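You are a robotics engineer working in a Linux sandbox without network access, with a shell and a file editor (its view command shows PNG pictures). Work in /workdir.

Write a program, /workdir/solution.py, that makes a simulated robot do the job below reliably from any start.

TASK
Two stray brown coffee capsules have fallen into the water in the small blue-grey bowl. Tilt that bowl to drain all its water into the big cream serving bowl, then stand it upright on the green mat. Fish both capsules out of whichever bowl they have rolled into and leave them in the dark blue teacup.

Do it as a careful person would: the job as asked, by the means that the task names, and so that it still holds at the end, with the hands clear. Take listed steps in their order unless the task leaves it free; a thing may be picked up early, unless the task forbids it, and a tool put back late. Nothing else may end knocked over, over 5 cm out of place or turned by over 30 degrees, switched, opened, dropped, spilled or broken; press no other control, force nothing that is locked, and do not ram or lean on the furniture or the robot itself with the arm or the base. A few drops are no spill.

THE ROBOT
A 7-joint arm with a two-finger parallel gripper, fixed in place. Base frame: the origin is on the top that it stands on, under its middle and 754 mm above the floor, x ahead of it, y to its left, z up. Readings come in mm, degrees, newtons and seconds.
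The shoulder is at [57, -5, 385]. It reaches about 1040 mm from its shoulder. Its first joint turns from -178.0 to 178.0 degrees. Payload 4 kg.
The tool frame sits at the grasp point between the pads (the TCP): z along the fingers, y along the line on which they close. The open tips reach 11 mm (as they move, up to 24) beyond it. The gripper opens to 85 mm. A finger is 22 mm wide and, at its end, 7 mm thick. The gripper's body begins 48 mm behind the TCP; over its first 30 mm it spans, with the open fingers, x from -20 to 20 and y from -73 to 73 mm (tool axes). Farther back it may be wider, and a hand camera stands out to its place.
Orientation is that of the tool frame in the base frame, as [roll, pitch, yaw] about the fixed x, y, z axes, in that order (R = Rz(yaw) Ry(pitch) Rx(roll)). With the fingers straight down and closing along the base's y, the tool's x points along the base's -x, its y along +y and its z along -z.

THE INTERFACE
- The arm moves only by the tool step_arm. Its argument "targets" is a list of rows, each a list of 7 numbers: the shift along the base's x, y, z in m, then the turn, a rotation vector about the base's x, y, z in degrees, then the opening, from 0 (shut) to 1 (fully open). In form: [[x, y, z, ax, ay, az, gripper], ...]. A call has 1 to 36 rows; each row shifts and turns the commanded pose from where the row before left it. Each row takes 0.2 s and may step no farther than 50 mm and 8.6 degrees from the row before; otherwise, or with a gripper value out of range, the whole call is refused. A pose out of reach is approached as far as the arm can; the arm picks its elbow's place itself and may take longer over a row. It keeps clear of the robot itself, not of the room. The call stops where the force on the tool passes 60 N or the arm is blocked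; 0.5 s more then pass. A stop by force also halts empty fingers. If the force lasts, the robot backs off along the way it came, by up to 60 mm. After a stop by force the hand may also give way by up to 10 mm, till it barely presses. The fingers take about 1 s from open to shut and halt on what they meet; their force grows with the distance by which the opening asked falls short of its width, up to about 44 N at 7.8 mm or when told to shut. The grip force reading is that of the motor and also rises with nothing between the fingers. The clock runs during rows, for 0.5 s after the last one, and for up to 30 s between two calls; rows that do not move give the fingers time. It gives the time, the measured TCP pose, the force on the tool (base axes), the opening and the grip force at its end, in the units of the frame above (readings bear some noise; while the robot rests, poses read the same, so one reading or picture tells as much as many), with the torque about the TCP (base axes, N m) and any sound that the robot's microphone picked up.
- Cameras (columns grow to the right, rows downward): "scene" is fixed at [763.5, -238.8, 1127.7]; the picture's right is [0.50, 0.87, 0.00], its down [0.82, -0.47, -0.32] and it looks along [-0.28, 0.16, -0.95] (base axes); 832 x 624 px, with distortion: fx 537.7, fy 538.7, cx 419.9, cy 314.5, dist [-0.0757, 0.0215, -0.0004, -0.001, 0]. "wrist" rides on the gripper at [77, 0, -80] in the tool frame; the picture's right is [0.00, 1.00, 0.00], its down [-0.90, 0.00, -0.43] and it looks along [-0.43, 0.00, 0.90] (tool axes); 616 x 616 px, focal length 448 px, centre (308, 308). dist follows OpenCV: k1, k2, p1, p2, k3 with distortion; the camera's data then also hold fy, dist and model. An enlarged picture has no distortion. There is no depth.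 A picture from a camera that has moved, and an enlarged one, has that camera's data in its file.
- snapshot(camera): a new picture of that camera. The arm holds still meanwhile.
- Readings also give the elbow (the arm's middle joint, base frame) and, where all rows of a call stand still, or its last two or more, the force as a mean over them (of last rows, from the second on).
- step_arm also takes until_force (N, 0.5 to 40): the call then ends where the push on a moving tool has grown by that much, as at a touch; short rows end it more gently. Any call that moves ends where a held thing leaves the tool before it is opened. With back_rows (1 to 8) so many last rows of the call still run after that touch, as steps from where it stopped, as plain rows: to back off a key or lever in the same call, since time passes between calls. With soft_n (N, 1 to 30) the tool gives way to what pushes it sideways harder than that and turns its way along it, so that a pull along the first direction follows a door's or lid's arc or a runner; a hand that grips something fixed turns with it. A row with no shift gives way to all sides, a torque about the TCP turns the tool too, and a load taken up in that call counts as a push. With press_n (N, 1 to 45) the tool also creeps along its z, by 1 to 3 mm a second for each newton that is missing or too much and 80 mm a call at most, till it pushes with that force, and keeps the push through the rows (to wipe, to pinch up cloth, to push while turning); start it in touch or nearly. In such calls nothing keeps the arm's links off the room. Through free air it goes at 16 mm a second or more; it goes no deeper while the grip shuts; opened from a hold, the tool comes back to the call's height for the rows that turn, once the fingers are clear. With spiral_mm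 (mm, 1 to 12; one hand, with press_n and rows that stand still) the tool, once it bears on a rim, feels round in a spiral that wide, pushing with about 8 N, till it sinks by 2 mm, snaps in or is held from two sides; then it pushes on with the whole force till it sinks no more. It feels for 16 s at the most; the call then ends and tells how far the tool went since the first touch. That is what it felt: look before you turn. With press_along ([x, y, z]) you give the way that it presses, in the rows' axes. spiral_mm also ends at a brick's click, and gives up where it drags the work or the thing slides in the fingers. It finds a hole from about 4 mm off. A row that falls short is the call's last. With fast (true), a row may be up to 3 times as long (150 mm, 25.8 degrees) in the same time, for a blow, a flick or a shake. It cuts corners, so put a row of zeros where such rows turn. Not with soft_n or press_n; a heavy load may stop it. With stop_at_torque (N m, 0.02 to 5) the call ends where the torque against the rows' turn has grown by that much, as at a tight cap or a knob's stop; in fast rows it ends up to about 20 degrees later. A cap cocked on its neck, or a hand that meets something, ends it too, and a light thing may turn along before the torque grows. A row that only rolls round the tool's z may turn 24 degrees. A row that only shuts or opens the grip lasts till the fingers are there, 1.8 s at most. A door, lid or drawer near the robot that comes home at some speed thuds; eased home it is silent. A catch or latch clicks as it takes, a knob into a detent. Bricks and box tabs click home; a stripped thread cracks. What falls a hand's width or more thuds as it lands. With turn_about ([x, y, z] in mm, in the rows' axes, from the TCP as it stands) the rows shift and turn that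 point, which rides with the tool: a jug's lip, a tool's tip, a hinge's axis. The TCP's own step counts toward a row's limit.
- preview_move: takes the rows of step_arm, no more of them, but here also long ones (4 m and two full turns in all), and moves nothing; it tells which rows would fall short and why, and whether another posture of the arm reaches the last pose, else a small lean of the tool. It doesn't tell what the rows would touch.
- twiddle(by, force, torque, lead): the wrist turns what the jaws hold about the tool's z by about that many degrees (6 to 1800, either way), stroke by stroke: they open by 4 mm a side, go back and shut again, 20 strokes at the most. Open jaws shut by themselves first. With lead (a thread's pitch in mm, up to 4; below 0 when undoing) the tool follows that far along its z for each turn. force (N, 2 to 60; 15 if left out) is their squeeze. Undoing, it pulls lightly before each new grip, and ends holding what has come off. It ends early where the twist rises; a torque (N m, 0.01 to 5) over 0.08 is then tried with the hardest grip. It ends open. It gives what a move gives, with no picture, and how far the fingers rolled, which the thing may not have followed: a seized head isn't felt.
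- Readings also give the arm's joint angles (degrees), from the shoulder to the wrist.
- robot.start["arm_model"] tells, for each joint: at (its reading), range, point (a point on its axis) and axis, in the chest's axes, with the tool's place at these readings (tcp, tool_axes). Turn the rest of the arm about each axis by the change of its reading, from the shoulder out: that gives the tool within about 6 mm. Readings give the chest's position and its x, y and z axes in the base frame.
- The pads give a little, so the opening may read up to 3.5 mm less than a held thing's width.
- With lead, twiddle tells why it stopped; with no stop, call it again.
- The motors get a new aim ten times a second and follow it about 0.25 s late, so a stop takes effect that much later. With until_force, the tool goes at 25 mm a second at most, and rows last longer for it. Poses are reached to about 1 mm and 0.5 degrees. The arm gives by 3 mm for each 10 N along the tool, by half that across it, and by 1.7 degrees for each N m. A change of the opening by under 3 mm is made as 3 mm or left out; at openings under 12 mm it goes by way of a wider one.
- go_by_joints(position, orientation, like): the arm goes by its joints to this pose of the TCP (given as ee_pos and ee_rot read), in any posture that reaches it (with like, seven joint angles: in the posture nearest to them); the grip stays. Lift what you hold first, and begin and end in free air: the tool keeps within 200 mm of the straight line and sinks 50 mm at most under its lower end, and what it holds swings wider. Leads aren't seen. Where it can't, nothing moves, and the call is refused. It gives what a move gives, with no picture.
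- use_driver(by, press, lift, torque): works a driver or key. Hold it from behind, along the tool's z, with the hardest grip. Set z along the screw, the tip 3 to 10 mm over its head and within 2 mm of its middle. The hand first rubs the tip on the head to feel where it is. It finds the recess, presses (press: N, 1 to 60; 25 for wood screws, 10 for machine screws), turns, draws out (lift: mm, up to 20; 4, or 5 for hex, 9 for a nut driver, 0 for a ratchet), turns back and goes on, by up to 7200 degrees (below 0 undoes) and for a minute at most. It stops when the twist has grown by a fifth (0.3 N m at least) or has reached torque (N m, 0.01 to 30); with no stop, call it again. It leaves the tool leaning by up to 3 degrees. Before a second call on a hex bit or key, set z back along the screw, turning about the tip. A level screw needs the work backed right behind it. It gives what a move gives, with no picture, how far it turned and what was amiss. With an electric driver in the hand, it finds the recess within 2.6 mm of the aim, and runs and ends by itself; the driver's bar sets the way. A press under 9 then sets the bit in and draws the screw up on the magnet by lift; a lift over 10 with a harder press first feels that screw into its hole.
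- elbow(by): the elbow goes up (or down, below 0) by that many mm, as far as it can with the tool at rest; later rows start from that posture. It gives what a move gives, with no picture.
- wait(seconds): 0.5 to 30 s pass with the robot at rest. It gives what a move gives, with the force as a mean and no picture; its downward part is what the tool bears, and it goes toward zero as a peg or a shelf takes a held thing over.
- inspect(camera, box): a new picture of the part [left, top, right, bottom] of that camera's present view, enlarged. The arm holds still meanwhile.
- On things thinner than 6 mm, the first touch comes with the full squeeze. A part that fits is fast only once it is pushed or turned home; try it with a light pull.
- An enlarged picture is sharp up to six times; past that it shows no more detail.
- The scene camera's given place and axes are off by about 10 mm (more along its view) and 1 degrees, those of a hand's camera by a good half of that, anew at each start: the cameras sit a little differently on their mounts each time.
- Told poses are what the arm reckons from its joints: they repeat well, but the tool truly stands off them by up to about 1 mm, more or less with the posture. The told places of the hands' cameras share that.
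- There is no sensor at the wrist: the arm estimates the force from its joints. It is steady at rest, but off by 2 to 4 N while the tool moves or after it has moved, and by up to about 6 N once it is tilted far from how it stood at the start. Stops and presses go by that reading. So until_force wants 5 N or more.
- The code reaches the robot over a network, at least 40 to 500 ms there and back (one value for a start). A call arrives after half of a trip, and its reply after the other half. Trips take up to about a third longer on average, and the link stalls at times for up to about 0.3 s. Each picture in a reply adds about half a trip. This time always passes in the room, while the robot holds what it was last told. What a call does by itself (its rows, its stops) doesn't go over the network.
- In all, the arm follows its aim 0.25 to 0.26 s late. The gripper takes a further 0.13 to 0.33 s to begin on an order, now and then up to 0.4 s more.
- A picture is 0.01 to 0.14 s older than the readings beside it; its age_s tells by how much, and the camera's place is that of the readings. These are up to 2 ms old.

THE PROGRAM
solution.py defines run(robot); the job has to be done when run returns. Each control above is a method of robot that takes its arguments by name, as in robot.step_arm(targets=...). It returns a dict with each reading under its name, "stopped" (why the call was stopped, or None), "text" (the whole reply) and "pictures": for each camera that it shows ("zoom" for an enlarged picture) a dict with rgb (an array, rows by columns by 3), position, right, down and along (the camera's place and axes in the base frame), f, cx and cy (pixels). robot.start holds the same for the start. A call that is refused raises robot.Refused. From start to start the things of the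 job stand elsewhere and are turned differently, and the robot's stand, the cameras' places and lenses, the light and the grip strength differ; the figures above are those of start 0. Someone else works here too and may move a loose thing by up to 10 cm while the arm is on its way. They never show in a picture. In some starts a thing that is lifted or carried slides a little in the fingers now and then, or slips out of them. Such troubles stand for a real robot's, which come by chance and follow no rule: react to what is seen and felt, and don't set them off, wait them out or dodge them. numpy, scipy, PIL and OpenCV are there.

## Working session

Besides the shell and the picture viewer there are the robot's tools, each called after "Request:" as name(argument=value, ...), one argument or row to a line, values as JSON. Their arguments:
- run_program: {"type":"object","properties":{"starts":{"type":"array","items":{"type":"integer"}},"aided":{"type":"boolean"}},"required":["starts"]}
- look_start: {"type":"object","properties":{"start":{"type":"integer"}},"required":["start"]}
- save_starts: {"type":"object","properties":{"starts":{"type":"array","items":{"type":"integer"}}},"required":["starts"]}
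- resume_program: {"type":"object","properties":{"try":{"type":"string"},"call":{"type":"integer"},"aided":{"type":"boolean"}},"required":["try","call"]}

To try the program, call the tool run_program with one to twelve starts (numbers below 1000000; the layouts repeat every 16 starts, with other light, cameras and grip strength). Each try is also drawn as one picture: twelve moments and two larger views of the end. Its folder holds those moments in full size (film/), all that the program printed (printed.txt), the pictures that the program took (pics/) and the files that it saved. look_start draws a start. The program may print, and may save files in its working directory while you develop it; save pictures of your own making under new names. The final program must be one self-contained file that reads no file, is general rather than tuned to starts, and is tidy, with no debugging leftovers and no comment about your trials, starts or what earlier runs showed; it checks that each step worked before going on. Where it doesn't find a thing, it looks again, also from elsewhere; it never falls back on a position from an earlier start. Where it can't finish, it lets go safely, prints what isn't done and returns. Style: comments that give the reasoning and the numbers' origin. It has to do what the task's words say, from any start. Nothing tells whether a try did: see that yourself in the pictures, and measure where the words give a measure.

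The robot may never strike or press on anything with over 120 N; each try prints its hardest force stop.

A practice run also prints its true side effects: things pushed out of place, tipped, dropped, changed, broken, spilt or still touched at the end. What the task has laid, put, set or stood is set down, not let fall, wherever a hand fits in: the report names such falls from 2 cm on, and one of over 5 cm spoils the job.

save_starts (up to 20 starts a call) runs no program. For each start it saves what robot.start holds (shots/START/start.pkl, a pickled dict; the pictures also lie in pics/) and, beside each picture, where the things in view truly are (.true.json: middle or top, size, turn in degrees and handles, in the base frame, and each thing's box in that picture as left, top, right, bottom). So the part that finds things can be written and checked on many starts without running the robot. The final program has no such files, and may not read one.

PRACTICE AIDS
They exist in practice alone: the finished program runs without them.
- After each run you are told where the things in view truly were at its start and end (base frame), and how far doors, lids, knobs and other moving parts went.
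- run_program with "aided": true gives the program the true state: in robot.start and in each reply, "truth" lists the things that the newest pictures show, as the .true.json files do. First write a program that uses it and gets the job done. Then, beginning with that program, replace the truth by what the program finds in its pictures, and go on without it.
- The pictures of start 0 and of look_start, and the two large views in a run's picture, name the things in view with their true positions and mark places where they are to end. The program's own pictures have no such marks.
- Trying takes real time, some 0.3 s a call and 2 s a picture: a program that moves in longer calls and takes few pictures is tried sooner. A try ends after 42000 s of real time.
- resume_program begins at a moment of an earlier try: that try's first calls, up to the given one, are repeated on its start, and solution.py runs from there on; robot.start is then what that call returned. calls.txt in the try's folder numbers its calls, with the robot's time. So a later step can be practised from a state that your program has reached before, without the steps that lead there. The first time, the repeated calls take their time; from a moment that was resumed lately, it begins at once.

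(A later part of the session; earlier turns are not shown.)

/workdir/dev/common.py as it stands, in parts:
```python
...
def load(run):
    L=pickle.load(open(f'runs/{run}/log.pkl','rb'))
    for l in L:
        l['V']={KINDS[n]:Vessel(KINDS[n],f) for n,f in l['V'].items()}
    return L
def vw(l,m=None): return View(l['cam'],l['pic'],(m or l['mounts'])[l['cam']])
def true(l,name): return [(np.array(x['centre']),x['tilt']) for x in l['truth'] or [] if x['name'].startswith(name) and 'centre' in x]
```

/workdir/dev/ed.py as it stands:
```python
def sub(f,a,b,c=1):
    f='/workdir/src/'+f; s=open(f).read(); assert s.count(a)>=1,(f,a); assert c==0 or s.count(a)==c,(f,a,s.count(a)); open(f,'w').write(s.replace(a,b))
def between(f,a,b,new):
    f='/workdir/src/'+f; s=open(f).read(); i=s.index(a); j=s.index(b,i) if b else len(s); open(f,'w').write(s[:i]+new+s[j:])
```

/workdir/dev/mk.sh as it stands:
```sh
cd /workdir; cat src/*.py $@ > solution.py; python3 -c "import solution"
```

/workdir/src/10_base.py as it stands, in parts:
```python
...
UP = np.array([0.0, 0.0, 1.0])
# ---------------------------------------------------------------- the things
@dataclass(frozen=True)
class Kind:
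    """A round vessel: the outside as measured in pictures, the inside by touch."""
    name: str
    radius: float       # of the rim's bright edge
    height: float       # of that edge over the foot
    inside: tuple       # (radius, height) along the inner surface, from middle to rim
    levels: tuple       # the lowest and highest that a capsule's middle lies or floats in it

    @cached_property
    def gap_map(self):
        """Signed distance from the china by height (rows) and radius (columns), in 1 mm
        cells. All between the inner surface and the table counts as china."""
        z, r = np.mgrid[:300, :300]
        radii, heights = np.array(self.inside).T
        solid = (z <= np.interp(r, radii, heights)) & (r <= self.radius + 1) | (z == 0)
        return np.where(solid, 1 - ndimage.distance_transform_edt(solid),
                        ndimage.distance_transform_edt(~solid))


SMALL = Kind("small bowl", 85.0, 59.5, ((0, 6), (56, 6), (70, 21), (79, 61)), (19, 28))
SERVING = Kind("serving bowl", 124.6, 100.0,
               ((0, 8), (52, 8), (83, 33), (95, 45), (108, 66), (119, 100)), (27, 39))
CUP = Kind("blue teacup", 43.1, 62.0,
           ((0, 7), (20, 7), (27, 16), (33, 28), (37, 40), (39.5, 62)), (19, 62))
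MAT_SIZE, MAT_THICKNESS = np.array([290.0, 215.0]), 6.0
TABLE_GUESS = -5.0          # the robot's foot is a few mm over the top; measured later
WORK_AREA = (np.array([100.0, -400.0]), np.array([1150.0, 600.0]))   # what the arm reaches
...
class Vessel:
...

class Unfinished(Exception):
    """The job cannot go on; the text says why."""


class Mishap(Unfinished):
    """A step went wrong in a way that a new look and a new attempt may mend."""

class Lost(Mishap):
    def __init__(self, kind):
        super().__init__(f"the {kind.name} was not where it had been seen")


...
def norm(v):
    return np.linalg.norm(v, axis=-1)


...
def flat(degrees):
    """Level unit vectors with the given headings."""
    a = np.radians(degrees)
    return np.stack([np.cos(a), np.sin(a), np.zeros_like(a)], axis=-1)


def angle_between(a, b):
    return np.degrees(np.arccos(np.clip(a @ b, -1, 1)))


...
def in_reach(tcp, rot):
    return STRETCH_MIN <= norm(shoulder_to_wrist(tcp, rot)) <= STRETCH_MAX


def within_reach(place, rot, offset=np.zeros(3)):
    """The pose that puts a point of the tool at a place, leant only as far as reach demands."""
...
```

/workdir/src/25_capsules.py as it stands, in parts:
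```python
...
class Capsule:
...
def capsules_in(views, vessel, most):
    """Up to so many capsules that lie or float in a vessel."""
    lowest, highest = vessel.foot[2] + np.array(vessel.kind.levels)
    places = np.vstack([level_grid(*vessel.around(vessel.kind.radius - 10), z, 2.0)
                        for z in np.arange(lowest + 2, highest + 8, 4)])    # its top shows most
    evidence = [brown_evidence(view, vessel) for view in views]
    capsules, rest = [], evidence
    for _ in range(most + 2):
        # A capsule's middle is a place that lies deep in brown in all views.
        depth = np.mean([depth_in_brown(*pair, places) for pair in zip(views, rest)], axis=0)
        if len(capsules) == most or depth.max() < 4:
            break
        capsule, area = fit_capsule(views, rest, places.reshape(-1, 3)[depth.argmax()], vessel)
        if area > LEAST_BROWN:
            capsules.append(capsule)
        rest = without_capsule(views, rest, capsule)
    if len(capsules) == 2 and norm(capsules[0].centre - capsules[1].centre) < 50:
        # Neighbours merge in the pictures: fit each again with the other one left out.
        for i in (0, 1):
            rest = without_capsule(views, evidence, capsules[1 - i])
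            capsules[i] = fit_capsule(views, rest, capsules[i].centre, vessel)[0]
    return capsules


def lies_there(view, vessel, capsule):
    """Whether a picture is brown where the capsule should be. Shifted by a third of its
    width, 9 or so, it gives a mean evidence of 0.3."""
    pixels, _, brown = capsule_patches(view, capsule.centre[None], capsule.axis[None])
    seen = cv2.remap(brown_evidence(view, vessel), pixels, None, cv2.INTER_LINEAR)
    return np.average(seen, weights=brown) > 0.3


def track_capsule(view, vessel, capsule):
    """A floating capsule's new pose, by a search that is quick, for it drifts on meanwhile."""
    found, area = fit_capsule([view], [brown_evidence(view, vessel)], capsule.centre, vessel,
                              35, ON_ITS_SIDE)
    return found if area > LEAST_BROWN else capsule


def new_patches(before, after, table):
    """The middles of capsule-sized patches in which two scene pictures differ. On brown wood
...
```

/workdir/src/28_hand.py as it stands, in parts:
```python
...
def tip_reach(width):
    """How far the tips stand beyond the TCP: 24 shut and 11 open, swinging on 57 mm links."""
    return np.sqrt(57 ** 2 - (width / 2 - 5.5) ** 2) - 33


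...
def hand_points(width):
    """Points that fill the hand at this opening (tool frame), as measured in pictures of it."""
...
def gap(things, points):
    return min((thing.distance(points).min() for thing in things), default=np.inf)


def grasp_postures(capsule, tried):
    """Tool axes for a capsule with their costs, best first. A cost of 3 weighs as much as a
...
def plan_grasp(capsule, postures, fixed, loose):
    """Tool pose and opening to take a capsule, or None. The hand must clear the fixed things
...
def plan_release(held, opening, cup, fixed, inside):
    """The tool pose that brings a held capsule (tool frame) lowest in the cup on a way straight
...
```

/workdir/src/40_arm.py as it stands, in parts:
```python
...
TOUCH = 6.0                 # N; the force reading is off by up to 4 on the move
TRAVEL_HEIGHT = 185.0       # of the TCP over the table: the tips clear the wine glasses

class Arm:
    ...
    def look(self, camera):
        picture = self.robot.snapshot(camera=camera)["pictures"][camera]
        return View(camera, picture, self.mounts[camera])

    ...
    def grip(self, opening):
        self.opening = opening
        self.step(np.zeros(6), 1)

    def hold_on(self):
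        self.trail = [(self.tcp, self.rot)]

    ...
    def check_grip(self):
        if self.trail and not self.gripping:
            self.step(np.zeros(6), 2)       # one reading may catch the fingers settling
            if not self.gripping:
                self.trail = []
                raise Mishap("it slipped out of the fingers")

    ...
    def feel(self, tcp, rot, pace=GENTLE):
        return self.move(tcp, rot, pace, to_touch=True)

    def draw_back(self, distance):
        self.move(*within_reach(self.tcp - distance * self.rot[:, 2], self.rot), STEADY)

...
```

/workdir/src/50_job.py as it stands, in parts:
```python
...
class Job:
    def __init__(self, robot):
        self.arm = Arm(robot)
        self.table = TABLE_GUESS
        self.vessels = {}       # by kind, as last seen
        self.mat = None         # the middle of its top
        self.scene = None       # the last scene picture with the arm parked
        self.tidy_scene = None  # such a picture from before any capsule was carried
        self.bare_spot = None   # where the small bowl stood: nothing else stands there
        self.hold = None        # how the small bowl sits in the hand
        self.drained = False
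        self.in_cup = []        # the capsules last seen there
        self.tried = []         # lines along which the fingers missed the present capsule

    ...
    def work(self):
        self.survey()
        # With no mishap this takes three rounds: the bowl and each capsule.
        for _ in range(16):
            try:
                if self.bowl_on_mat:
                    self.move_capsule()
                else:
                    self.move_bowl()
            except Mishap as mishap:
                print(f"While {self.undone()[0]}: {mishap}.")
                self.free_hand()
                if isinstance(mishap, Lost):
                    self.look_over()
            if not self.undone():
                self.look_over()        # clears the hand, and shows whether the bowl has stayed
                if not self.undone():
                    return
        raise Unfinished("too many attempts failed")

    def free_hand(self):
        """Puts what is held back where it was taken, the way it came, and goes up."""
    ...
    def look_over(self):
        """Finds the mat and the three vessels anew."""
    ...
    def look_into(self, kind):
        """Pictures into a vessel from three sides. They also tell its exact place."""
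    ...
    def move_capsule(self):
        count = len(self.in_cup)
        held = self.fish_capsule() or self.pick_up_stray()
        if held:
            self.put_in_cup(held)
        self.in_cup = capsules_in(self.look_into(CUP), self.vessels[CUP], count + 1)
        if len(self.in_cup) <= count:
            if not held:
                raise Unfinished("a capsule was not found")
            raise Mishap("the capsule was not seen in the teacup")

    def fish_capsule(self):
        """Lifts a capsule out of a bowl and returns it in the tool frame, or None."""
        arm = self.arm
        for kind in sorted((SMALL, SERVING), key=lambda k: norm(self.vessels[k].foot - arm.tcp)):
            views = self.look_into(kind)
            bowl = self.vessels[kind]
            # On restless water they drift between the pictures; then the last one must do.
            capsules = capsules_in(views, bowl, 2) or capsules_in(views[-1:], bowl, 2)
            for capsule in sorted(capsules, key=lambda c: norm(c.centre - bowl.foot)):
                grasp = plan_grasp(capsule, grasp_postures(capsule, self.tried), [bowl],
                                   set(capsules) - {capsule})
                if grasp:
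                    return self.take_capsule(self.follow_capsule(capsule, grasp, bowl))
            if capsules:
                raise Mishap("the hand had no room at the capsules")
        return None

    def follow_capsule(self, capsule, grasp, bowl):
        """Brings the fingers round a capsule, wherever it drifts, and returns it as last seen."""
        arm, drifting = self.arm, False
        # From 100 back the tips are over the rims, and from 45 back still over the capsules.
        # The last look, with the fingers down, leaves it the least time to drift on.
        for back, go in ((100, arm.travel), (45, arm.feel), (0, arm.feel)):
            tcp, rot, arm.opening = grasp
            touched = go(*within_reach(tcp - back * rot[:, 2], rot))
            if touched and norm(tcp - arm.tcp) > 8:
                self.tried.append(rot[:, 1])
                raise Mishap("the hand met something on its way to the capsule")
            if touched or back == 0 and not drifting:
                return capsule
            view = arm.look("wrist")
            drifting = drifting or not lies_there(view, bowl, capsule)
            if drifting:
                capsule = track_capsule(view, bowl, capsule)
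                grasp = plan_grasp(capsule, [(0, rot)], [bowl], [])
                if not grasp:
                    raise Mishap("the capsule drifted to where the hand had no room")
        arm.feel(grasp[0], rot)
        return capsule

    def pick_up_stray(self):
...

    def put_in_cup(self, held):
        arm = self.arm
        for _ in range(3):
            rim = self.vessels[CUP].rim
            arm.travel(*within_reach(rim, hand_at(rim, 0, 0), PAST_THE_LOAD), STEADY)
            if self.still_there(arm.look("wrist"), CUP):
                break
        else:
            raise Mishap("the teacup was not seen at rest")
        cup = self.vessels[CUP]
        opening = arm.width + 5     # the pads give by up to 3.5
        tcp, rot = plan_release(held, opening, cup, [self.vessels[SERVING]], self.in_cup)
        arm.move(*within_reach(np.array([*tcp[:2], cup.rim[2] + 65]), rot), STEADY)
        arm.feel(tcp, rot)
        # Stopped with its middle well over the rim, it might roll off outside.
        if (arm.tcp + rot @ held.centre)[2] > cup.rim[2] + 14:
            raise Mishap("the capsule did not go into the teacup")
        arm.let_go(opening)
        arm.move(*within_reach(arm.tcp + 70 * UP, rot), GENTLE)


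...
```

View /workdir/dev/a.png

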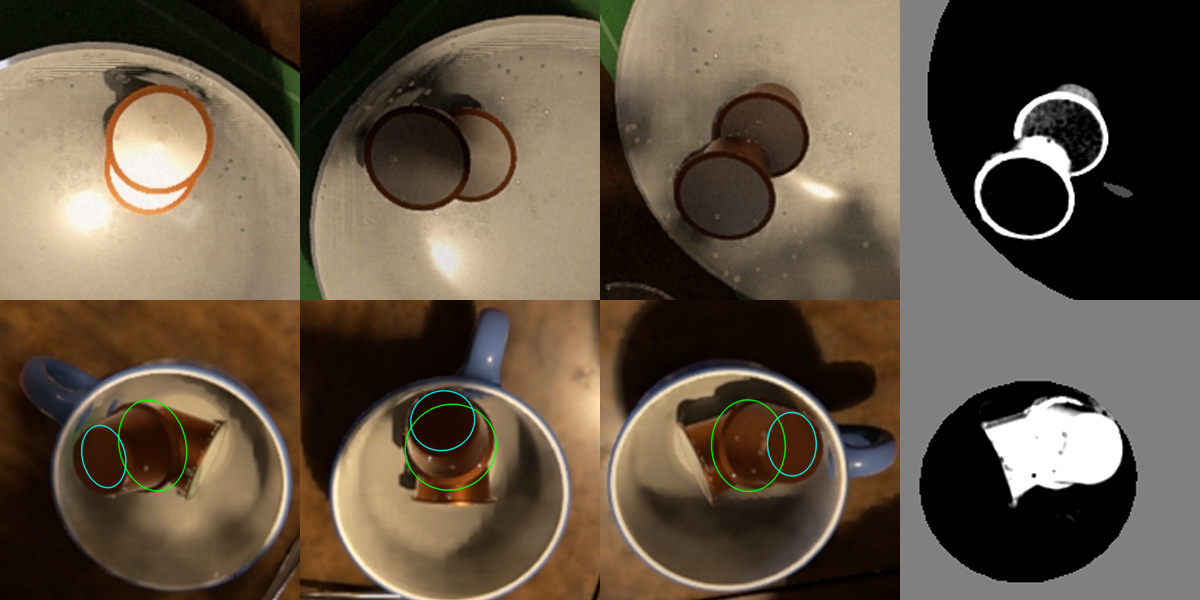

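```bash
cd /workdir && sed -i 's/(79, 61)), (19, 28))/(79, 61)), (19, 50))/' src/10_base.py && cat > dev/t17.py <<'E'
exec(open('dev/common.py').read())
_f=fit_capsule
def fit_capsule(v,e,near,*a):
    r=_f(v,e,near,*a); print('   seed',near,'->',r[0].centre,r[0].axis,round(r[1])); return r
_d=depth_in_brown
D=[]
def depth_in_brown(*a):
    r=_d(*a); D.append(r)
    if len(D)%3==0: print('   depth',np.mean(D[-3:],axis=0).max().round(1),[d.max().round(1) for d in D[-3:]])
    return r
for run,i,k in (('016_start15',23,SMALL),('016_start4',38,CUP),('016_start4',48,CUP)):
    L=load(run); V=[vw(x) for x in L[i:i+3]]; ves=L[i+2]['V'][k]; print(true(L[i+2],'coffee')); C=capsules_in(V,ves,2)
E
python3 dev/t17.py; cat dev/t7.py
```

```text
[(array([296., 291.,  21.]), 0), (array([289., 305.,  48.]), 0)]
   depth 12.5 [np.float32(5.8), np.float32(20.3), np.float32(17.7)]
   seed [288.5 304.7  54.5] -> [289.4 305.6  46.8] [-0.  0.  1.] 198
   depth 6.0 [np.float32(2.4), np.float32(7.4), np.float32(10.9)]
   seed [304.5 282.7  42.5] -> [296.2 292.5  20.5] [-0.  -0.1  1. ] 92
   depth 0.0 [np.float64(0.0), np.float64(0.0), np.float64(0.0)]
[(array([750., 250.,  21.]), 78), (array([768., 260.,  44.]), 155)]
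   depth 16.5 [np.float32(16.2), np.float32(17.0), np.float32(17.2)]
   seed [763.  257.8  31.8] -> [766.  259.   38.5] [-0.5 -0.3 -0.8] 883
   depth 2.9 [np.float32(5.0), np.float32(3.3), np.float32(4.2)]
[(array([750., 250.,  21.]), 78), (array([768., 260.,  44.]), 155)]
   depth 16.7 [np.float32(16.6), np.float32(17.0), np.float32(17.1)]
   seed [763.1 257.9  31.8] -> [766.2 259.   38.9] [-0.5 -0.3 -0.8] 890
   depth 2.5 [np.float32(4.9), np.float32(3.1), np.float32(4.2)]
# capsule finder on all look_into triples of the given runs
exec(open('dev/common.py').read())
from multiprocessing import Pool
def one(run):
    L=load(run); out=[]; i=0
    while i<len(L)-2:
        if all(l['name'].startswith('look_into') for l in L[i:i+3]):
            l=L[i+2]; vs=[vw(x) for x in L[i:i+3]]
            ves=min(l['V'].values(),key=lambda v:norm(vs[1].project(v.rim)-300))
            t0=time.process_time(); C=capsules_in(vs,ves,2); dt=time.process_time()-t0
            tr=[t for t in true(l,'coffee') if norm(t[0][:2]-ves.foot[:2])<ves.kind.radius]
            res=[]
            for c in C:
                t=min(tr,key=lambda t:norm(t[0]-c.centre),default=(np.zeros(3),0)); res.append((c.centre-t[0],round(angle_between(c.axis,UP)),t[1]))
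            bad=len(C)!=len(tr) or any(norm(r[0])>4.5 or abs(r[1]-r[2])>14 for r in res)
            out.append((bad,f'{run} #{i} {ves.kind.name} {dt:.1f}s n{len(C)}/{len(tr)} {res}',[draw(v,C,np.mean([t[0] for t in tr] or [ves.foot],0),70,240) for v in vs],[norm(r[0]) for r in res]))
            i+=3
        else: i+=1
    return out
runs=[r.split('/')[1] for p in sys.argv[1:] for r in sorted(glob.glob(f'runs/{p}*/log.pkl'))]
cv2.setNumThreads(1)
R=sum(Pool(2).map(one,runs,1),[])
for r in R:
    if r[0]: print(r[1].replace('array',''))
e=sum((r[3] for r in R),[]); print(len(R),'triples',sum(r[0] for r in R),'bad;',len(e),'capsules, err pct',np.percentile(e,[50,90,100]))
o=sum((r[2] for r in R if r[0]),[])
if o: sheet(o[:30],6)
```

```bash
cd /workdir && cat > /tmp/e.py <<'E'
exec(open('/workdir/dev/ed.py').read())
sub('25_capsules.py',"depth.max() < 4:","depth.max() < 2:")
sub('10_base.py',"# the lowest and highest that a capsule's middle lies or floats in it","# the range of heights at which a capsule's middle may come to rest in it")
f='50_job.py'
sub(f,'''        self.in_cup = capsules_in(self.look_into(CUP), self.vessels[CUP], count + 1)
''','''        seen = capsules_in(self.look_into(CUP), self.vessels[CUP], count + 1)
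        # The second rests on the first, 13 or more higher, and may hide it.
        stacked = len(seen) == count == 1 and seen[0].centre[2] > self.in_cup[0].centre[2] + 10
        self.in_cup = seen + self.in_cup if stacked else seen
''')
sub(f,'''            for capsule in sorted(capsules, key=lambda c: norm(c.centre - bowl.foot)):
''','''            # The one farther from the wall comes first, unless the other lies on top of it.
            capsules.sort(key=lambda c: norm((c.centre - bowl.foot)[:2]) - 2 * c.centre[2])
            for capsule in capsules:
''')
E
python3 /tmp/e.py; time python3 dev/t7.py 013 014_start0 014_start7 014_start12 016 | cut -c1-220
```

```text
013_start2 #23 serving bowl 3.0s n1/2 [(([ 4.1,  4.1, -5.2]), 91, 56)]
013_start2 #31 serving bowl 2.0s n2/2 [(([ 1.2, -0.4, -0.2]), 62, 55), (([-10.5, -10.2,   7.8]), 61, 56)]
013_start2 #39 serving bowl 3.9s n0/2 []
016_start15 #23 small bowl 1.9s n1/2 [(([ 0.4,  0.6, -1.2]), 2, 0)]
016_start6 #35 blue teacup 2.9s n2/2 [(([0.7, 6. , 5.2]), 147, 78), (([ 3.6,  3.2, -0.6]), 148, 110)]
75 triples 5 bad; 83 capsules, err pct [ 2.1  3.8 16.5]
real	0m58.465s
user	1m49.355s
sys	0m1.309s
```

View /workdir/dev/a.png

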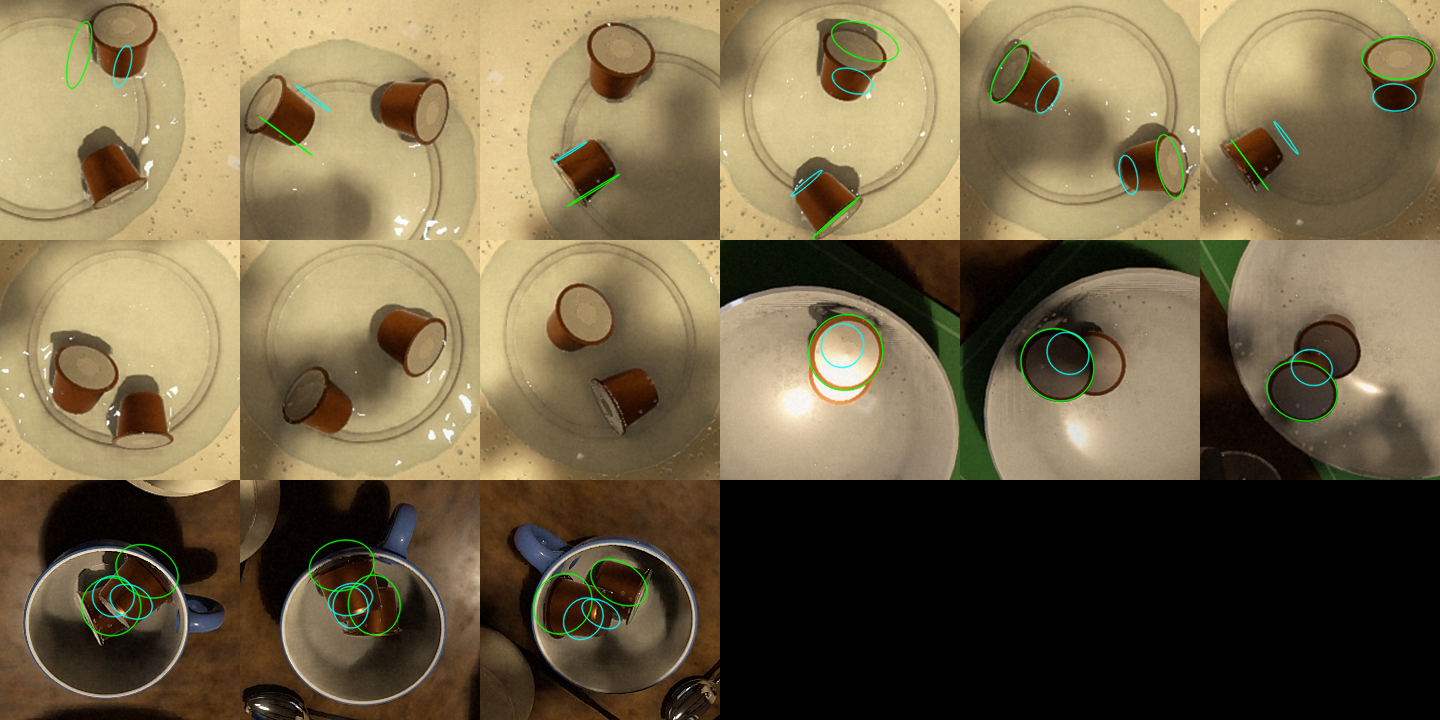

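```bash
cd /workdir && cat > /tmp/e.py <<'E'
exec(open('/workdir/dev/ed.py').read())
f='50_job.py'
between(f,"    def fish_capsule(","    def put_in_cup(",'''    def fish_capsule(self):
        """Lifts a capsule out of a bowl and returns it in the tool frame, or None."""
        arm = self.arm
        for kind in sorted((SMALL, SERVING), key=lambda k: norm(self.vessels[k].foot - arm.tcp)):
            views = self.look_into(kind)
            bowl = self.vessels[kind]
            capsules = capsules_in(views, bowl, 2)
            if not capsules and kind is SERVING:
                # On restless water they drift between the pictures; the last one must do.
                capsules = capsules_in(views[-1:], bowl, 2)
            # The one farther from the wall comes first, unless the other lies on top of it.
            capsules.sort(key=lambda c: norm((c.centre - bowl.foot)[:2]) - 2 * c.centre[2])
            fixed = [bowl, Surroundings(self.mat)] if kind is SMALL else [bowl]
            for capsule in capsules:
                grasp = plan_grasp(capsule, grasp_postures(capsule, self.tried), fixed,
                                   set(capsules) - {capsule})
                if grasp:
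                    return self.take_capsule(capsule, grasp, afloat=kind is SERVING)
            if capsules:
                raise Mishap("the hand had no room at the capsules")
        return None

    def pick_up_stray(self):
        """Lifts a capsule that has fallen on the table and returns it as held, or None."""
        self.look_over()
        for place in new_patches(self.tidy_scene, self.scene, self.table):
            vessels = self.vessels.values()
            if all(norm((place - v.foot)[:2]) > v.kind.radius for v in vessels):
                capsule = Capsule(place, -UP)       # however it lies, the fingers square it up
                grasp = plan_grasp(capsule, grasp_postures(capsule, self.tried), vessels, [])
                if grasp:
                    return self.take_capsule(capsule, grasp, afloat=False)
        return None

    def take_capsule(self, capsule, grasp, afloat):
        arm, rot = self.arm, grasp[1]
        self.tried.append(rot[:, 1])
        capsule = self.reach_for(capsule, grasp, afloat)
        # At 26 the squeeze on its body, 30 wide, is mild, and fingers that slip off the flange
        # still catch it. Its narrow end needs 22.
        for opening in (26, 22):
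            arm.grip(opening)
            if arm.gripping:
                break
        else:
            raise Mishap("the fingers missed the capsule")
        arm.hold_on()
        held = Capsule((capsule.centre - arm.tcp) @ rot * [1, 0, 1], capsule.axis @ rot)
        arm.draw_back(90)
        self.tried = []
        return held

    def reach_for(self, capsule, grasp, afloat):
        """Brings the fingers round a capsule, wherever it drifts, and returns it as last seen."""
        arm, bowl, drifting = self.arm, self.vessels[SERVING], False
        # From 100 back the tips are over the rims, and from 45 back still over the capsules.
        # The last look, with the fingers down, leaves it the least time to drift on.
        for back, go in ((100, arm.travel), (45, arm.feel), (0, arm.feel)):
            tcp, rot, arm.opening = grasp
            touched = go(*within_reach(tcp - back * rot[:, 2], rot))
            if touched and norm(tcp - arm.tcp) > 8:
                raise Mishap("the hand met something on its way to the capsule")
            if touched or back == 0 and not drifting:
                return capsule
            if afloat:
                view = arm.look("wrist")
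                drifting = drifting or not lies_there(view, bowl, capsule)
            if drifting:
                capsule = track_capsule(view, bowl, capsule)
                grasp = plan_grasp(capsule, [(0, rot)], [bowl], [])
                if not grasp:
                    raise Mishap("the capsule drifted to where the hand had no room")
        arm.feel(grasp[0], rot)
        return capsule

''')
sub(f,'''                self.free_hand()
                if isinstance''','''                if isinstance(mishap, Dropped) and not self.drained:
                    print("Its water may have been spilt, and a spill is not made good.")
                self.free_hand()
                if isinstance''')
sub(f,"# lines along which the fingers missed the present capsule","# the fingers' lines in the attempts at the present capsule")
sub('40_arm.py','raise Mishap("it slipped out of the fingers")','raise Dropped("it slipped out of the fingers")')
sub('40_arm.py','''TRAVEL_HEIGHT = 185.0       # of the TCP over the table: the tips clear the wine glasses''','''TRAVEL_HEIGHT = GLASS_HEIGHT + 25   # of the TCP over the table, so that the tips are clear''')
f='10_base.py'
sub(f,'''class Lost(Mishap):
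''','''class Dropped(Mishap):
    """The held thing has left the hand."""


class Lost(Mishap):
    """A vessel has to be looked for anew."""

''')
sub(f,'''class Unfinished(''','''@dataclass(frozen=True)
class Surroundings:
    """Room kept for whatever stands round the mat, since glass hardly shows in pictures."""
    mat: np.ndarray

    def distance(self, points):
        local = points - self.mat
        return np.maximum(MAT_SIZE[0] / 2 - norm(local[..., :2]), local[..., 2] - GLASS_HEIGHT)


class Unfinished(''')
sub(f,'''TABLE_GUESS = ''','''GLASS_HEIGHT = 160.0        # wine glasses are the tallest things near the arm's ways
TABLE_GUESS = ''')
E
python3 /tmp/e.py; cat dev/t5.py | head -30; grep -h "put_in_cup.*stopped" runs/016*/log.txt | cut -c1-150
```

```text
exec(open('dev/common.py').read())
o=[]
for s in (0,2,3,4,9):
    L,m,t,V=load5(s)
    for names,kind in ((('m0','m1'),SMALL),(('s0','s1'),SERVING),(('v1','v2'),SMALL)):
        vs=[View('wrist',L[n]['pic'],m['wrist']) for n in names]
        ves=find_vessel(vs[0],SMALL,t+6).vessel if names[0]=='m0' else V[kind]
        t0=time.process_time(); C=capsules_in(vs,ves,2); tr=[np.array(x['centre']) for x in L[names[1]]['truth'] if x['name']=='coffee capsule']; tl=[x['tilt'] for x in L[names[1]]['truth'] if x['name']=='coffee capsule']
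        print(s,names[0],f'{time.process_time()-t0:.1f}s',[(min((c.centre-x for x in tr),key=norm),round(angle_between(c.axis,UP))) for c in C],tl)
        if C: o+=[draw(v,C,np.mean([c.centre for c in C],0),75,240) for v in vs]
sheet(o,6)
137 put_in_cup<move_capsule cpu0.0 step 6 t237 [767.8 134.6  58.4] [180 -28  11] F[-3.   1.1  0.2] ask26 w30.0 f17.8 q[10 63 -2 78  7 11 -6] stopped i
```

```bash
cd /workdir && cat > dev/t18.py <<'E'
exec(open('dev/common.py').read())
from multiprocessing import Pool
def one(seed):
    g=np.random.default_rng(seed)
    if seed%2:
        mat=np.array([g.uniform(270,345),g.uniform(180,280),1.]); b=Vessel(SMALL,mat+[*g.normal(0,4,2),0]); fixed=[b,Surroundings(mat)]
        tilt,z=[(78,21),(0,20),(180,20),(0,47),(78,21)][g.integers(5)]
    else:
        b=Vessel(SERVING,np.array([g.choice([690,790,880,915]),g.uniform(-130,80),-5.])); fixed=[b]; tilt,z=[(55,28),(65,33),(118,33)][g.integers(3)]
    ax=flat(g.uniform(0,360))*np.sin(np.radians(tilt))+UP*np.cos(np.radians(tilt)); h=g.uniform(0,360)
    for r in range(90,0,-1):
        c=Capsule(b.foot+r*flat(h)+z*UP,ax)
        if b.distance(c.edges).min()>-1 and b.distance(c.edges+1.5*UP).min()>0.5: break
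    t0=time.process_time(); G=plan_grasp(c,grasp_postures(c,[]),fixed,[]); dt=time.process_time()-t0
    if not G: return f'{b.kind.name} {b.foot} r{r} h{h:.0f} tilt{tilt} NONE {dt:.0f}s'
    tcp,rot,op=G; loc=(c.centre-tcp)@rot
    return f'{b.kind.name} {b.foot} r{r} h{h:.0f} tilt{tilt} lean{angle_between(-UP,rot[:,2]):.0f} slant{abs(90-angle_between(rot[:,1],c.axis)):.0f} depth{tip_reach(30)-loc[2]:.0f} op{op} {dt:.0f}s'
for s in sorted(Pool(2).map(one,range(56),1)): print(s)
E
time python3 dev/t18.py
```

```text
serving bowl [ 880.  -113.8   -5. ] r53 h224 tilt118 lean23 slant80 depth7 op62 3s
serving bowl [690.   -4.9  -5. ] r56 h250 tilt65 lean24 slant10 depth6 op62 1s
serving bowl [690.   53.2  -5. ] r51 h234 tilt55 lean20 slant8 depth4 op62 1s
serving bowl [690.  -37.8  -5. ] r48 h251 tilt118 lean16 slant5 depth7 op62 0s
serving bowl [690.  -39.9  -5. ] r52 h213 tilt55 lean10 slant6 depth3 op62 0s
serving bowl [690.  -54.2  -5. ] r48 h310 tilt118 lean22 slant2 depth10 op62 0s
serving bowl [690.  -77.6  -5. ] r52 h228 tilt65 lean15 slant0 depth11 op62 0s
serving bowl [790.  -21.1  -5. ] r52 h208 tilt55 lean5 slant1 depth3 op62 0s
serving bowl [790.  -44.9  -5. ] r49 h182 tilt55 lean11 slant1 depth6 op62 0s
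serving bowl [790.  -46.4  -5. ] r52 h145 tilt55 lean0 slant1 depth4 op62 1s
serving bowl [790.  -57.9  -5. ] r50 h135 tilt65 lean0 slant3 depth10 op62 0s
serving bowl [880.   15.6  -5. ] r49 h21 tilt118 lean30 slant0 depth10 op62 0s
serving bowl [880.   55.8  -5. ] r50 h12 tilt118 lean30 slant2 depth7 op62 0s
serving bowl [880.   68.8  -5. ] r47 h65 tilt55 lean25 slant4 depth5 op46 1s
serving bowl [880.   77.3  -5. ] r52 h284 tilt55 lean22 slant17 depth3 op62 2s
serving bowl [880.  -22.6  -5. ] r50 h29 tilt118 lean32 slant3 depth10 op62 0s
serving bowl [880.  -39.5  -5. ] r59 h125 tilt65 lean15 slant69 depth3 op62 6s
serving bowl [880.  -75.8  -5. ] r51 h349 tilt55 lean34 slant1 depth4 op62 0s
serving bowl [915.   -9.4  -5. ] r57 h2 tilt65 lean40 slant2 depth8 op62 0s
serving bowl [915.   -9.8  -5. ] r48 h116 tilt55 lean25 slant19 depth3 op62 3s
serving bowl [915.   20.7  -5. ] r57 h30 tilt65 lean37 slant4 depth4 op54 0s
serving bowl [915.   45.1  -5. ] r58 h350 tilt118 lean40 slant1 depth6 op62 0s
serving bowl [915.  -33.2  -5. ] r51 h188 tilt55 NONE 8s
serving bowl [915.  -67.3  -5. ] r51 h33 tilt55 lean35 slant8 depth2 op62 1s
serving bowl [915.  -73.3  -5. ] r50 h6 tilt65 lean40 slant0 depth10 op62 0s
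serving bowl [915.  -80.8  -5. ] r56 h257 tilt65 lean29 slant7 depth3 op62 1s
serving bowl [915.  -86.4  -5. ] r52 h54 tilt118 lean35 slant3 depth7 op62 1s
serving bowl [915.  -88.1  -5. ] r56 h235 tilt65 lean24 slant1 depth3 op62 1s
small bowl [273.1 230.    1. ] r39 h142 tilt180 lean0 slant0 depth7 op62 3s
small bowl [274.4 248.2   1. ] r45 h295 tilt0 lean0 slant0 depth4 op54 1s
small bowl [278.1 201.4   1. ] r40 h172 tilt78 lean5 slant6 depth9 op54 0s
small bowl [279.9 170.9   1. ] r43 h357 tilt78 lean5 slant80 depth6 op54 2s
small bowl [284.5 227.9   1. ] r39 h25 tilt180 lean5 slant2 depth7 op54 2s
small bowl [298.2 233.2   1. ] r46 h279 tilt78 lean7 slant81 depth6 op54 3s
small bowl [299.9 228.8   1. ] r46 h163 tilt78 lean8 slant10 depth5 op46 2s
small bowl [303.2 270.1   1. ] r39 h281 tilt180 lean5 slant5 depth10 op54 3s
small bowl [305.6 237.    1. ] r39 h272 tilt180 lean0 slant0 depth10 op46 2s
small bowl [308.4 230.5   1. ] r61 h54 tilt0 lean20 slant4 depth1 op46 9s
small bowl [309.7 269.8   1. ] r45 h298 tilt0 lean0 slant0 depth4 op54 1s
small bowl [313.5 236.2   1. ] r39 h287 tilt180 lean0 slant0 depth7 op62 3s
small bowl [315.8 266.2   1. ] r40 h2 tilt78 lean12 slant7 depth6 op54 1s
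small bowl [316.2 257.8   1. ] r39 h259 tilt180 lean5 slant4 depth7 op54 2s
small bowl [316.6 180.7   1. ] r39 h271 tilt180 lean5 slant5 depth7 op54 2s
small bowl [317.6 248.8   1. ] r45 h353 tilt0 lean11 slant2 depth4 op54 1s
small bowl [318.  247.6   1. ] r40 h72 tilt78 lean12 slant6 depth6 op54 1s
small bowl [321.4 247.3   1. ] r45 h152 tilt0 lean0 slant0 depth4 op54 1s
small bowl [321.8 234.9   1. ] r47 h73 tilt78 lean21 slant29 depth2 op46 8s
small bowl [326.2 207.1   1. ] r39 h4 tilt180 lean5 slant3 depth7 op54 2s
small bowl [328.6 211.3   1. ] r61 h310 tilt0 NONE 9s
small bowl [329.4 262.5   1. ] r39 h147 tilt78 lean5 slant5 depth9 op54 0s
small bowl [331.2 191.1   1. ] r39 h154 tilt78 lean5 slant3 depth9 op54 0s
small bowl [331.2 272.9   1. ] r39 h254 tilt180 lean5 slant3 depth10 op54 2s
small bowl [338.7 265.8   1. ] r48 h221 tilt78 lean15 slant69 depth5 op46 6s
small bowl [340.2 182.9   1. ] r46 h18 tilt0 lean15 slant5 depth4 op54 1s
small bowl [341.  215.7   1. ] r46 h290 tilt78 lean5 slant19 depth2 op46 4s
small bowl [341.5 258.8   1. ] r45 h184 tilt0 lean0 slant0 depth4 op54 1s
real	0m52.520s
user	1m42.968s
sys	0m0.095s
```

```bash
cd /workdir && cat > /tmp/e.py <<'E'
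exec(open('/workdir/dev/ed.py').read())
f='28_hand.py'
between(f,"    best, best_cost = None, np.inf\n    for posture","def plan_release(",'''    best, best_cost = None, np.inf
    coming = {opening: np.vstack([hand_points(opening) - back * UP for back in (0, 20, 45)])
              for opening in (62, 54, 46)}
    for posture, rot in postures:
        # Beside the flange the pads lie on the body, which makes the hand narrower in the cup.
        # With the flange on top they meet it early, and need not go so deep.
        axis = capsule.axis @ rot
        aim = np.array([-3 * axis[0], 0, 6 * min(axis[2], 0) - tip_reach(30)])
        # How far the tips pass the capsule's middle, and how far off-centre they may be:
        # the pads are 22 wide, and the narrowest opening clears the flange by 4.5.
        for depth, ahead, aside in product((13, 10, 7, 4), (0, -5, 5), (0, -4, 4)):
            place = posture + (13 - depth) ** 2 / 6 + 2 * abs(ahead) + 0.8 * abs(aside)
            if place >= best_cost:
                continue
            tcp = capsule.centre + rot @ (aim + [ahead, aside, depth])
            shut = tcp + hand_points(28) @ rot.T
            if not in_reach(tcp, rot) or (room_shut := gap(fixed, shut)) <= 1:
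                continue
            place += 1.5 * max(1 - gap(loose, shut), 0)
            for opening, points in coming.items():
                points = tcp + points @ rot.T
                room = min(gap(fixed, points), room_shut)
                cost = (place + (62 - opening) ** 2 / 60 + 3 * max(4 - room, 0)
                        + 3 * max(3 - gap(loose, points), 0))
                if room > 1 and cost < best_cost:
                    best, best_cost = (tcp, rot, opening), cost
    return best


''')
E
python3 /tmp/e.py; sed -i 's/g.choice(\[690,790,880,915\])/g.choice([880,915])/; s/h=g.uniform(0,360)/h=g.uniform(0,360) if seed%2 else g.uniform(140,220)/; s/\[g.integers(5)\]/[g.choice([0,3,3])]/; s/ op{op} / x{loc[0]:.0f} op{op} /' dev/t18.py; time python3 dev/t18.py
```

```text
serving bowl [ 915.  -113.8   -5. ] r50 h190 tilt118 lean20 slant66 depth13 x-6 op62 2s
serving bowl [880.   -4.9  -5. ] r51 h196 tilt65 lean15 slant3 depth9 x-2 op62 0s
serving bowl [880.   53.2  -5. ] r51 h192 tilt55 lean18 slant45 depth6 x-5 op62 2s
serving bowl [880.  -21.1  -5. ] r51 h186 tilt55 lean16 slant12 depth5 x-2 op62 1s
serving bowl [880.  -37.8  -5. ] r52 h196 tilt118 lean18 slant27 depth7 x2 op62 2s
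serving bowl [880.  -39.9  -5. ] r51 h187 tilt55 lean10 slant19 depth1 x2 op62 1s
serving bowl [880.  -44.9  -5. ] r49 h181 tilt55 lean17 slant8 depth5 x-2 op62 0s
serving bowl [880.  -46.4  -5. ] r51 h172 tilt55 lean16 slant16 depth5 x-2 op62 1s
serving bowl [880.  -54.2  -5. ] r49 h209 tilt118 lean15 slant32 depth10 x-2 op62 1s
serving bowl [880.  -57.9  -5. ] r53 h170 tilt65 lean16 slant18 depth6 x-2 op62 0s
serving bowl [880.  -77.6  -5. ] r57 h191 tilt65 lean19 slant77 depth6 x-5 op62 1s
serving bowl [915.   -9.4  -5. ] r54 h141 tilt65 lean25 slant4 depth6 x-2 op62 0s
serving bowl [915.   -9.8  -5. ] r49 h166 tilt55 lean20 slant7 depth-1 x-2 op54 1s
serving bowl [915.   15.6  -5. ] r59 h145 tilt118 lean22 slant16 depth7 x-3 op62 2s
serving bowl [915.   20.7  -5. ] r53 h147 tilt65 lean24 slant76 depth6 x-0 op54 1s
serving bowl [915.   45.1  -5. ] r51 h218 tilt118 lean20 slant9 depth10 x-3 op62 0s
serving bowl [915.   55.8  -5. ] r54 h143 tilt118 lean25 slant76 depth4 x0 op62 1s
serving bowl [915.   68.8  -5. ] r53 h154 tilt55 lean24 slant57 depth3 x-4 op62 2s
serving bowl [915.   77.3  -5. ] r52 h203 tilt55 lean23 slant38 depth2 x-5 op62 2s
serving bowl [915.  -22.6  -5. ] r58 h146 tilt118 lean20 slant0 depth4 x-3 op54 1s
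serving bowl [915.  -33.2  -5. ] r50 h182 tilt55 lean25 slant41 depth1 x-3 op54 2s
serving bowl [915.  -39.5  -5. ] r56 h168 tilt65 lean21 slant22 depth4 x-2 op54 1s
serving bowl [915.  -67.3  -5. ] r51 h147 tilt55 lean24 slant35 depth7 x-3 op62 1s
serving bowl [915.  -73.3  -5. ] r56 h141 tilt65 lean23 slant17 depth4 x-2 op54 1s
serving bowl [915.  -75.8  -5. ] r54 h218 tilt55 lean25 slant16 depth2 x-1 op62 1s
serving bowl [915.  -80.8  -5. ] r57 h197 tilt65 lean20 slant16 depth3 x-2 op54 1s
serving bowl [915.  -86.4  -5. ] r57 h152 tilt118 lean20 slant42 depth4 x-4 op62 2s
serving bowl [915.  -88.1  -5. ] r56 h192 tilt65 lean20 slant29 depth3 x-2 op62 1s
small bowl [273.1 230.    1. ] r61 h142 tilt0 lean0 slant0 depth4 x-5 op46 2s
small bowl [274.4 248.2   1. ] r61 h295 tilt0 lean0 slant0 depth4 x-5 op46 2s
small bowl [278.1 201.4   1. ] r40 h172 tilt78 lean5 slant6 depth9 x-3 op54 0s
small bowl [279.9 170.9   1. ] r43 h357 tilt78 lean5 slant80 depth6 x0 op54 1s
small bowl [284.5 227.9   1. ] r61 h25 tilt0 lean15 slant5 depth4 x6 op54 2s
small bowl [298.2 233.2   1. ] r61 h279 tilt0 lean0 slant0 depth4 x-5 op46 2s
small bowl [299.9 228.8   1. ] r46 h163 tilt78 lean0 slant9 depth6 x-2 op54 1s
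small bowl [303.2 270.1   1. ] r61 h281 tilt0 lean0 slant0 depth4 x-5 op46 2s
small bowl [305.6 237.    1. ] r61 h272 tilt0 lean0 slant0 depth4 x-5 op46 2s
small bowl [308.4 230.5   1. ] r61 h54 tilt0 lean15 slant3 depth4 x6 op54 2s
small bowl [309.7 269.8   1. ] r46 h298 tilt78 lean7 slant6 depth3 x2 op46 1s
small bowl [313.5 236.2   1. ] r61 h287 tilt0 lean0 slant0 depth4 x-5 op46 2s
small bowl [315.8 266.2   1. ] r40 h2 tilt78 lean12 slant7 depth6 x3 op54 0s
small bowl [316.2 257.8   1. ] r62 h259 tilt0 lean0 slant0 depth4 x-5 op46 2s
small bowl [316.6 180.7   1. ] r61 h271 tilt0 lean0 slant0 depth4 x-5 op46 1s
small bowl [317.6 248.8   1. ] r47 h353 tilt78 lean14 slant8 depth4 x-3 op46 1s
small bowl [318.  247.6   1. ] r40 h72 tilt78 lean12 slant6 depth6 x3 op46 0s
small bowl [321.4 247.3   1. ] r46 h152 tilt78 lean12 slant5 depth6 x-2 op46 1s
small bowl [321.8 234.9   1. ] r47 h73 tilt78 lean15 slant19 depth3 x2 op46 2s
small bowl [326.2 207.1   1. ] r61 h4 tilt0 lean15 slant7 depth4 x6 op46 2s
small bowl [328.6 211.3   1. ] r61 h310 tilt0 lean5 slant5 depth1 x-5 op46 3s
small bowl [329.4 262.5   1. ] r61 h147 tilt0 lean0 slant0 depth4 x-5 op46 2s
small bowl [331.2 191.1   1. ] r39 h154 tilt78 lean5 slant3 depth9 x-3 op54 0s
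small bowl [331.2 272.9   1. ] r61 h254 tilt0 lean10 slant6 depth4 x-5 op46 2s
small bowl [338.7 265.8   1. ] r48 h221 tilt78 lean5 slant74 depth6 x-5 op46 2s
small bowl [340.2 182.9   1. ] r62 h18 tilt0 lean10 slant2 depth4 x6 op46 2s
small bowl [341.  215.7   1. ] r61 h290 tilt0 lean0 slant0 depth4 x-5 op46 2s
small bowl [341.5 258.8   1. ] r61 h184 tilt0 lean0 slant0 depth4 x-5 op46 2s
real	0m39.828s
user	1m16.749s
sys	0m0.144s
```

```bash
cd /workdir && sh dev/mk.sh dev/hook.py
```

```text
(no output)
```

Request:
run_program(
  starts=[2,15,4,3],
  aided=true,
)

```text
start 2: the program ran to its end; ended at 308 s after 174 calls; force stops 0; side effects: none; picture: runs/017_start2/film.png
truly, at the start (base frame, mm): washing-up bowl middle [462.0, -27.0, 22.0], turned -3.0 degrees; serving bowl middle [912.0, -68.0, 42.0], turned -107.0 degrees; table mat top [342.0, 230.0, -2.0], turned -3.0 degrees; coffee capsule middle [481.0, -29.0, 23.0], turned -26.0 degrees; teacup middle [784.0, 174.0, 23.0], turned -71.0 degrees; coffee capsule middle [441.0, -26.0, 23.0], turned -23.0 degrees; clip jar clasp middle [397.0, 405.0, 55.0], turned to 0.0 degrees (shut 0.0, open 140.0); clip jar lid middle [400.0, 453.0, 57.0], turned to -0.0 degrees (shut 0.0, open 215.0); wine glass middle [262.0, 405.0, 71.0], turned -3.0 degrees; water jug middle [571.0, 452.0, 97.0], turned -13.0 degrees; wine glass middle [278.0, 500.0, 71.0], turned -3.0 degrees; clip jar middle [400.0, 453.0, 21.0], turned 87.0 degrees; teacup middle [551.0, 298.0, 23.0], turned -33.0 degrees; table mat middle [342.0, 230.0, -5.0], turned -3.0 degrees
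truly, at the end (base frame, mm): washing-up bowl middle [346.0, 230.0, 28.0], turned -90.0 degrees; serving bowl middle [912.0, -68.0, 42.0], turned -107.0 degrees; table mat top [342.0, 230.0, -2.0], turned -3.0 degrees; coffee capsule middle [778.0, 170.0, 35.0], turned -153.0 degrees; teacup middle [784.0, 174.0, 23.0], turned -71.0 degrees; coffee capsule middle [780.0, 189.0, 14.0], turned -130.0 degrees; sugar bowl lid middle [822.0, 297.0, 68.0], turned -3.0 degrees; sugar bowl middle [822.0, 297.0, 24.0], turned -3.0 degrees; teaspoon middle [689.0, 179.0, -1.0], turned 91.0 degrees; milk jug middle [693.0, 329.0, 42.0], turned -23.0 degrees; teaspoon middle [644.0, 182.0, -1.0], turned 87.0 degrees; teacup middle [551.0, 298.0, 23.0], turned -33.0 degrees; berry dish middle [543.0, 163.0, 2.0], turned -3.0 degrees; faceted glass middle [731.0, 457.0, 37.0], turned -3.0 degrees; teapot lid middle [972.0, 412.0, 121.0], turned -13.0 degrees; napkin middle [1011.0, 191.0, -7.0], its own corners [[909.0, 90.0, -8.0], [915.0, 90.0, -7.0], [913.0, 97.0, -6.0], [910.0, 101.0, -4.0]], 26% lying open
truly, parts that move: clip jar clasp turns from 0 (shut) to 140 (open) degrees: 0 at the start, 0 to 0 on the way, 0 at the end; clip jar lid turns from 0 (shut) to 215 (open) degrees: -0 at the start, -0 to -0 on the way, -0 at the end
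While putting both capsules into the teacup: the capsule was not seen in the teacup.
Stopped, as a capsule was not found. Not done: putting both capsules into the teacup.

start 15: the program ran to its end; ended at 261 s after 138 calls; force stops 0; side effects: none; picture: runs/017_start15/film.png
truly, at the start (base frame, mm): washing-up bowl middle [416.0, -13.0, 26.0], turned -3.0 degrees; serving bowl middle [686.0, -15.0, 45.0], turned -3.0 degrees; table mat top [292.0, 243.0, 1.0], turned -3.0 degrees; coffee capsule middle [435.0, -14.0, 29.0], turned -26.0 degrees; teacup middle [767.0, 172.0, 26.0], turned 171.0 degrees; coffee capsule middle [395.0, -12.0, 29.0], turned -21.0 degrees
truly, at the end (base frame, mm): washing-up bowl middle [293.0, 244.0, 32.0], turned -84.0 degrees; serving bowl middle [686.0, -15.0, 45.0], turned -3.0 degrees; table mat top [292.0, 243.0, 1.0], turned -3.0 degrees; coffee capsule middle [783.0, 186.0, 39.0], turned -110.0 degrees; teacup middle [767.0, 172.0, 26.0], turned 171.0 degrees; coffee capsule middle [777.0, 167.0, 18.0], turned -87.0 degrees
truly, parts that move: clip jar clasp turns from 0 (shut) to 140 (open) degrees: 0 at the start, 0 to 0 on the way, 0 at the end

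start 4: the program ran to its end; ended at 306 s after 147 calls; force stops 0; side effects: none; picture: runs/017_start4/film.png
truly, at the start (base frame, mm): washing-up bowl middle [480.0, 39.0, 30.0], turned 7.0 degrees; serving bowl middle [876.0, 72.0, 49.0], turned 8.0 degrees; table mat top [317.0, 272.0, 5.0], turned 7.0 degrees; coffee capsule middle [500.0, 41.0, 30.0], turned -16.0 degrees; teacup middle [760.0, 252.0, 30.0], turned 6.0 degrees; coffee capsule middle [460.0, 36.0, 30.0], turned -12.0 degrees
truly, at the end (base frame, mm): washing-up bowl middle [317.0, 274.0, 36.0], turned -83.0 degrees; serving bowl middle [876.0, 72.0, 49.0], turned 8.0 degrees; table mat top [317.0, 272.0, 5.0], turned 7.0 degrees; coffee capsule middle [746.0, 235.0, 41.0], turned -56.0 degrees; teacup middle [761.0, 252.0, 30.0], turned 6.0 degrees; coffee capsule middle [747.0, 256.0, 22.0], turned 101.0 degrees
truly, parts that move: clip jar clasp turns from 0 (shut) to 140 (open) degrees: 0 at the start, 0 to 0 on the way, 0 at the end; clip jar lid turns from 0 (shut) to 215 (open) degrees: -0 at the start, -0 to -0 on the way, -0 at the end

start 3: the program ran to its end; ended at 295 s after 163 calls; force stops 0; side effects: none; picture: runs/017_start3/film.png
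truly, at the start (base frame, mm): washing-up bowl middle [401.0, -7.0, 25.0], turned -3.0 degrees; serving bowl middle [718.0, -32.0, 44.0], turned 87.0 degrees; table mat top [278.0, 249.0, 0.0], turned -3.0 degrees; coffee capsule middle [421.0, -8.0, 31.0], turned -26.0 degrees; teacup middle [761.0, 181.0, 25.0], turned -174.0 degrees; coffee capsule middle [381.0, -6.0, 31.0], turned -9.0 degrees
truly, at the end (base frame, mm): washing-up bowl middle [278.0, 251.0, 31.0], turned -81.0 degrees; serving bowl middle [718.0, -32.0, 44.0], turned 87.0 degrees; table mat top [278.0, 249.0, 0.0], turned -3.0 degrees; coffee capsule middle [776.0, 174.0, 17.0], turned 86.0 degrees; teacup middle [761.0, 181.0, 25.0], turned -174.0 degrees; coffee capsule middle [784.0, 198.0, 32.0], turned 94.0 degrees
truly, parts that move: clip jar clasp turns from 0 (shut) to 140 (open) degrees: 0 at the start, 0 to 0 on the way, 0 at the end; clip jar lid turns from 0 (shut) to 215 (open) degrees: -0 at the start, -0 to -0 on the way, -0 at the end
While draining the small bowl: the serving bowl was not where it had been seen.
```

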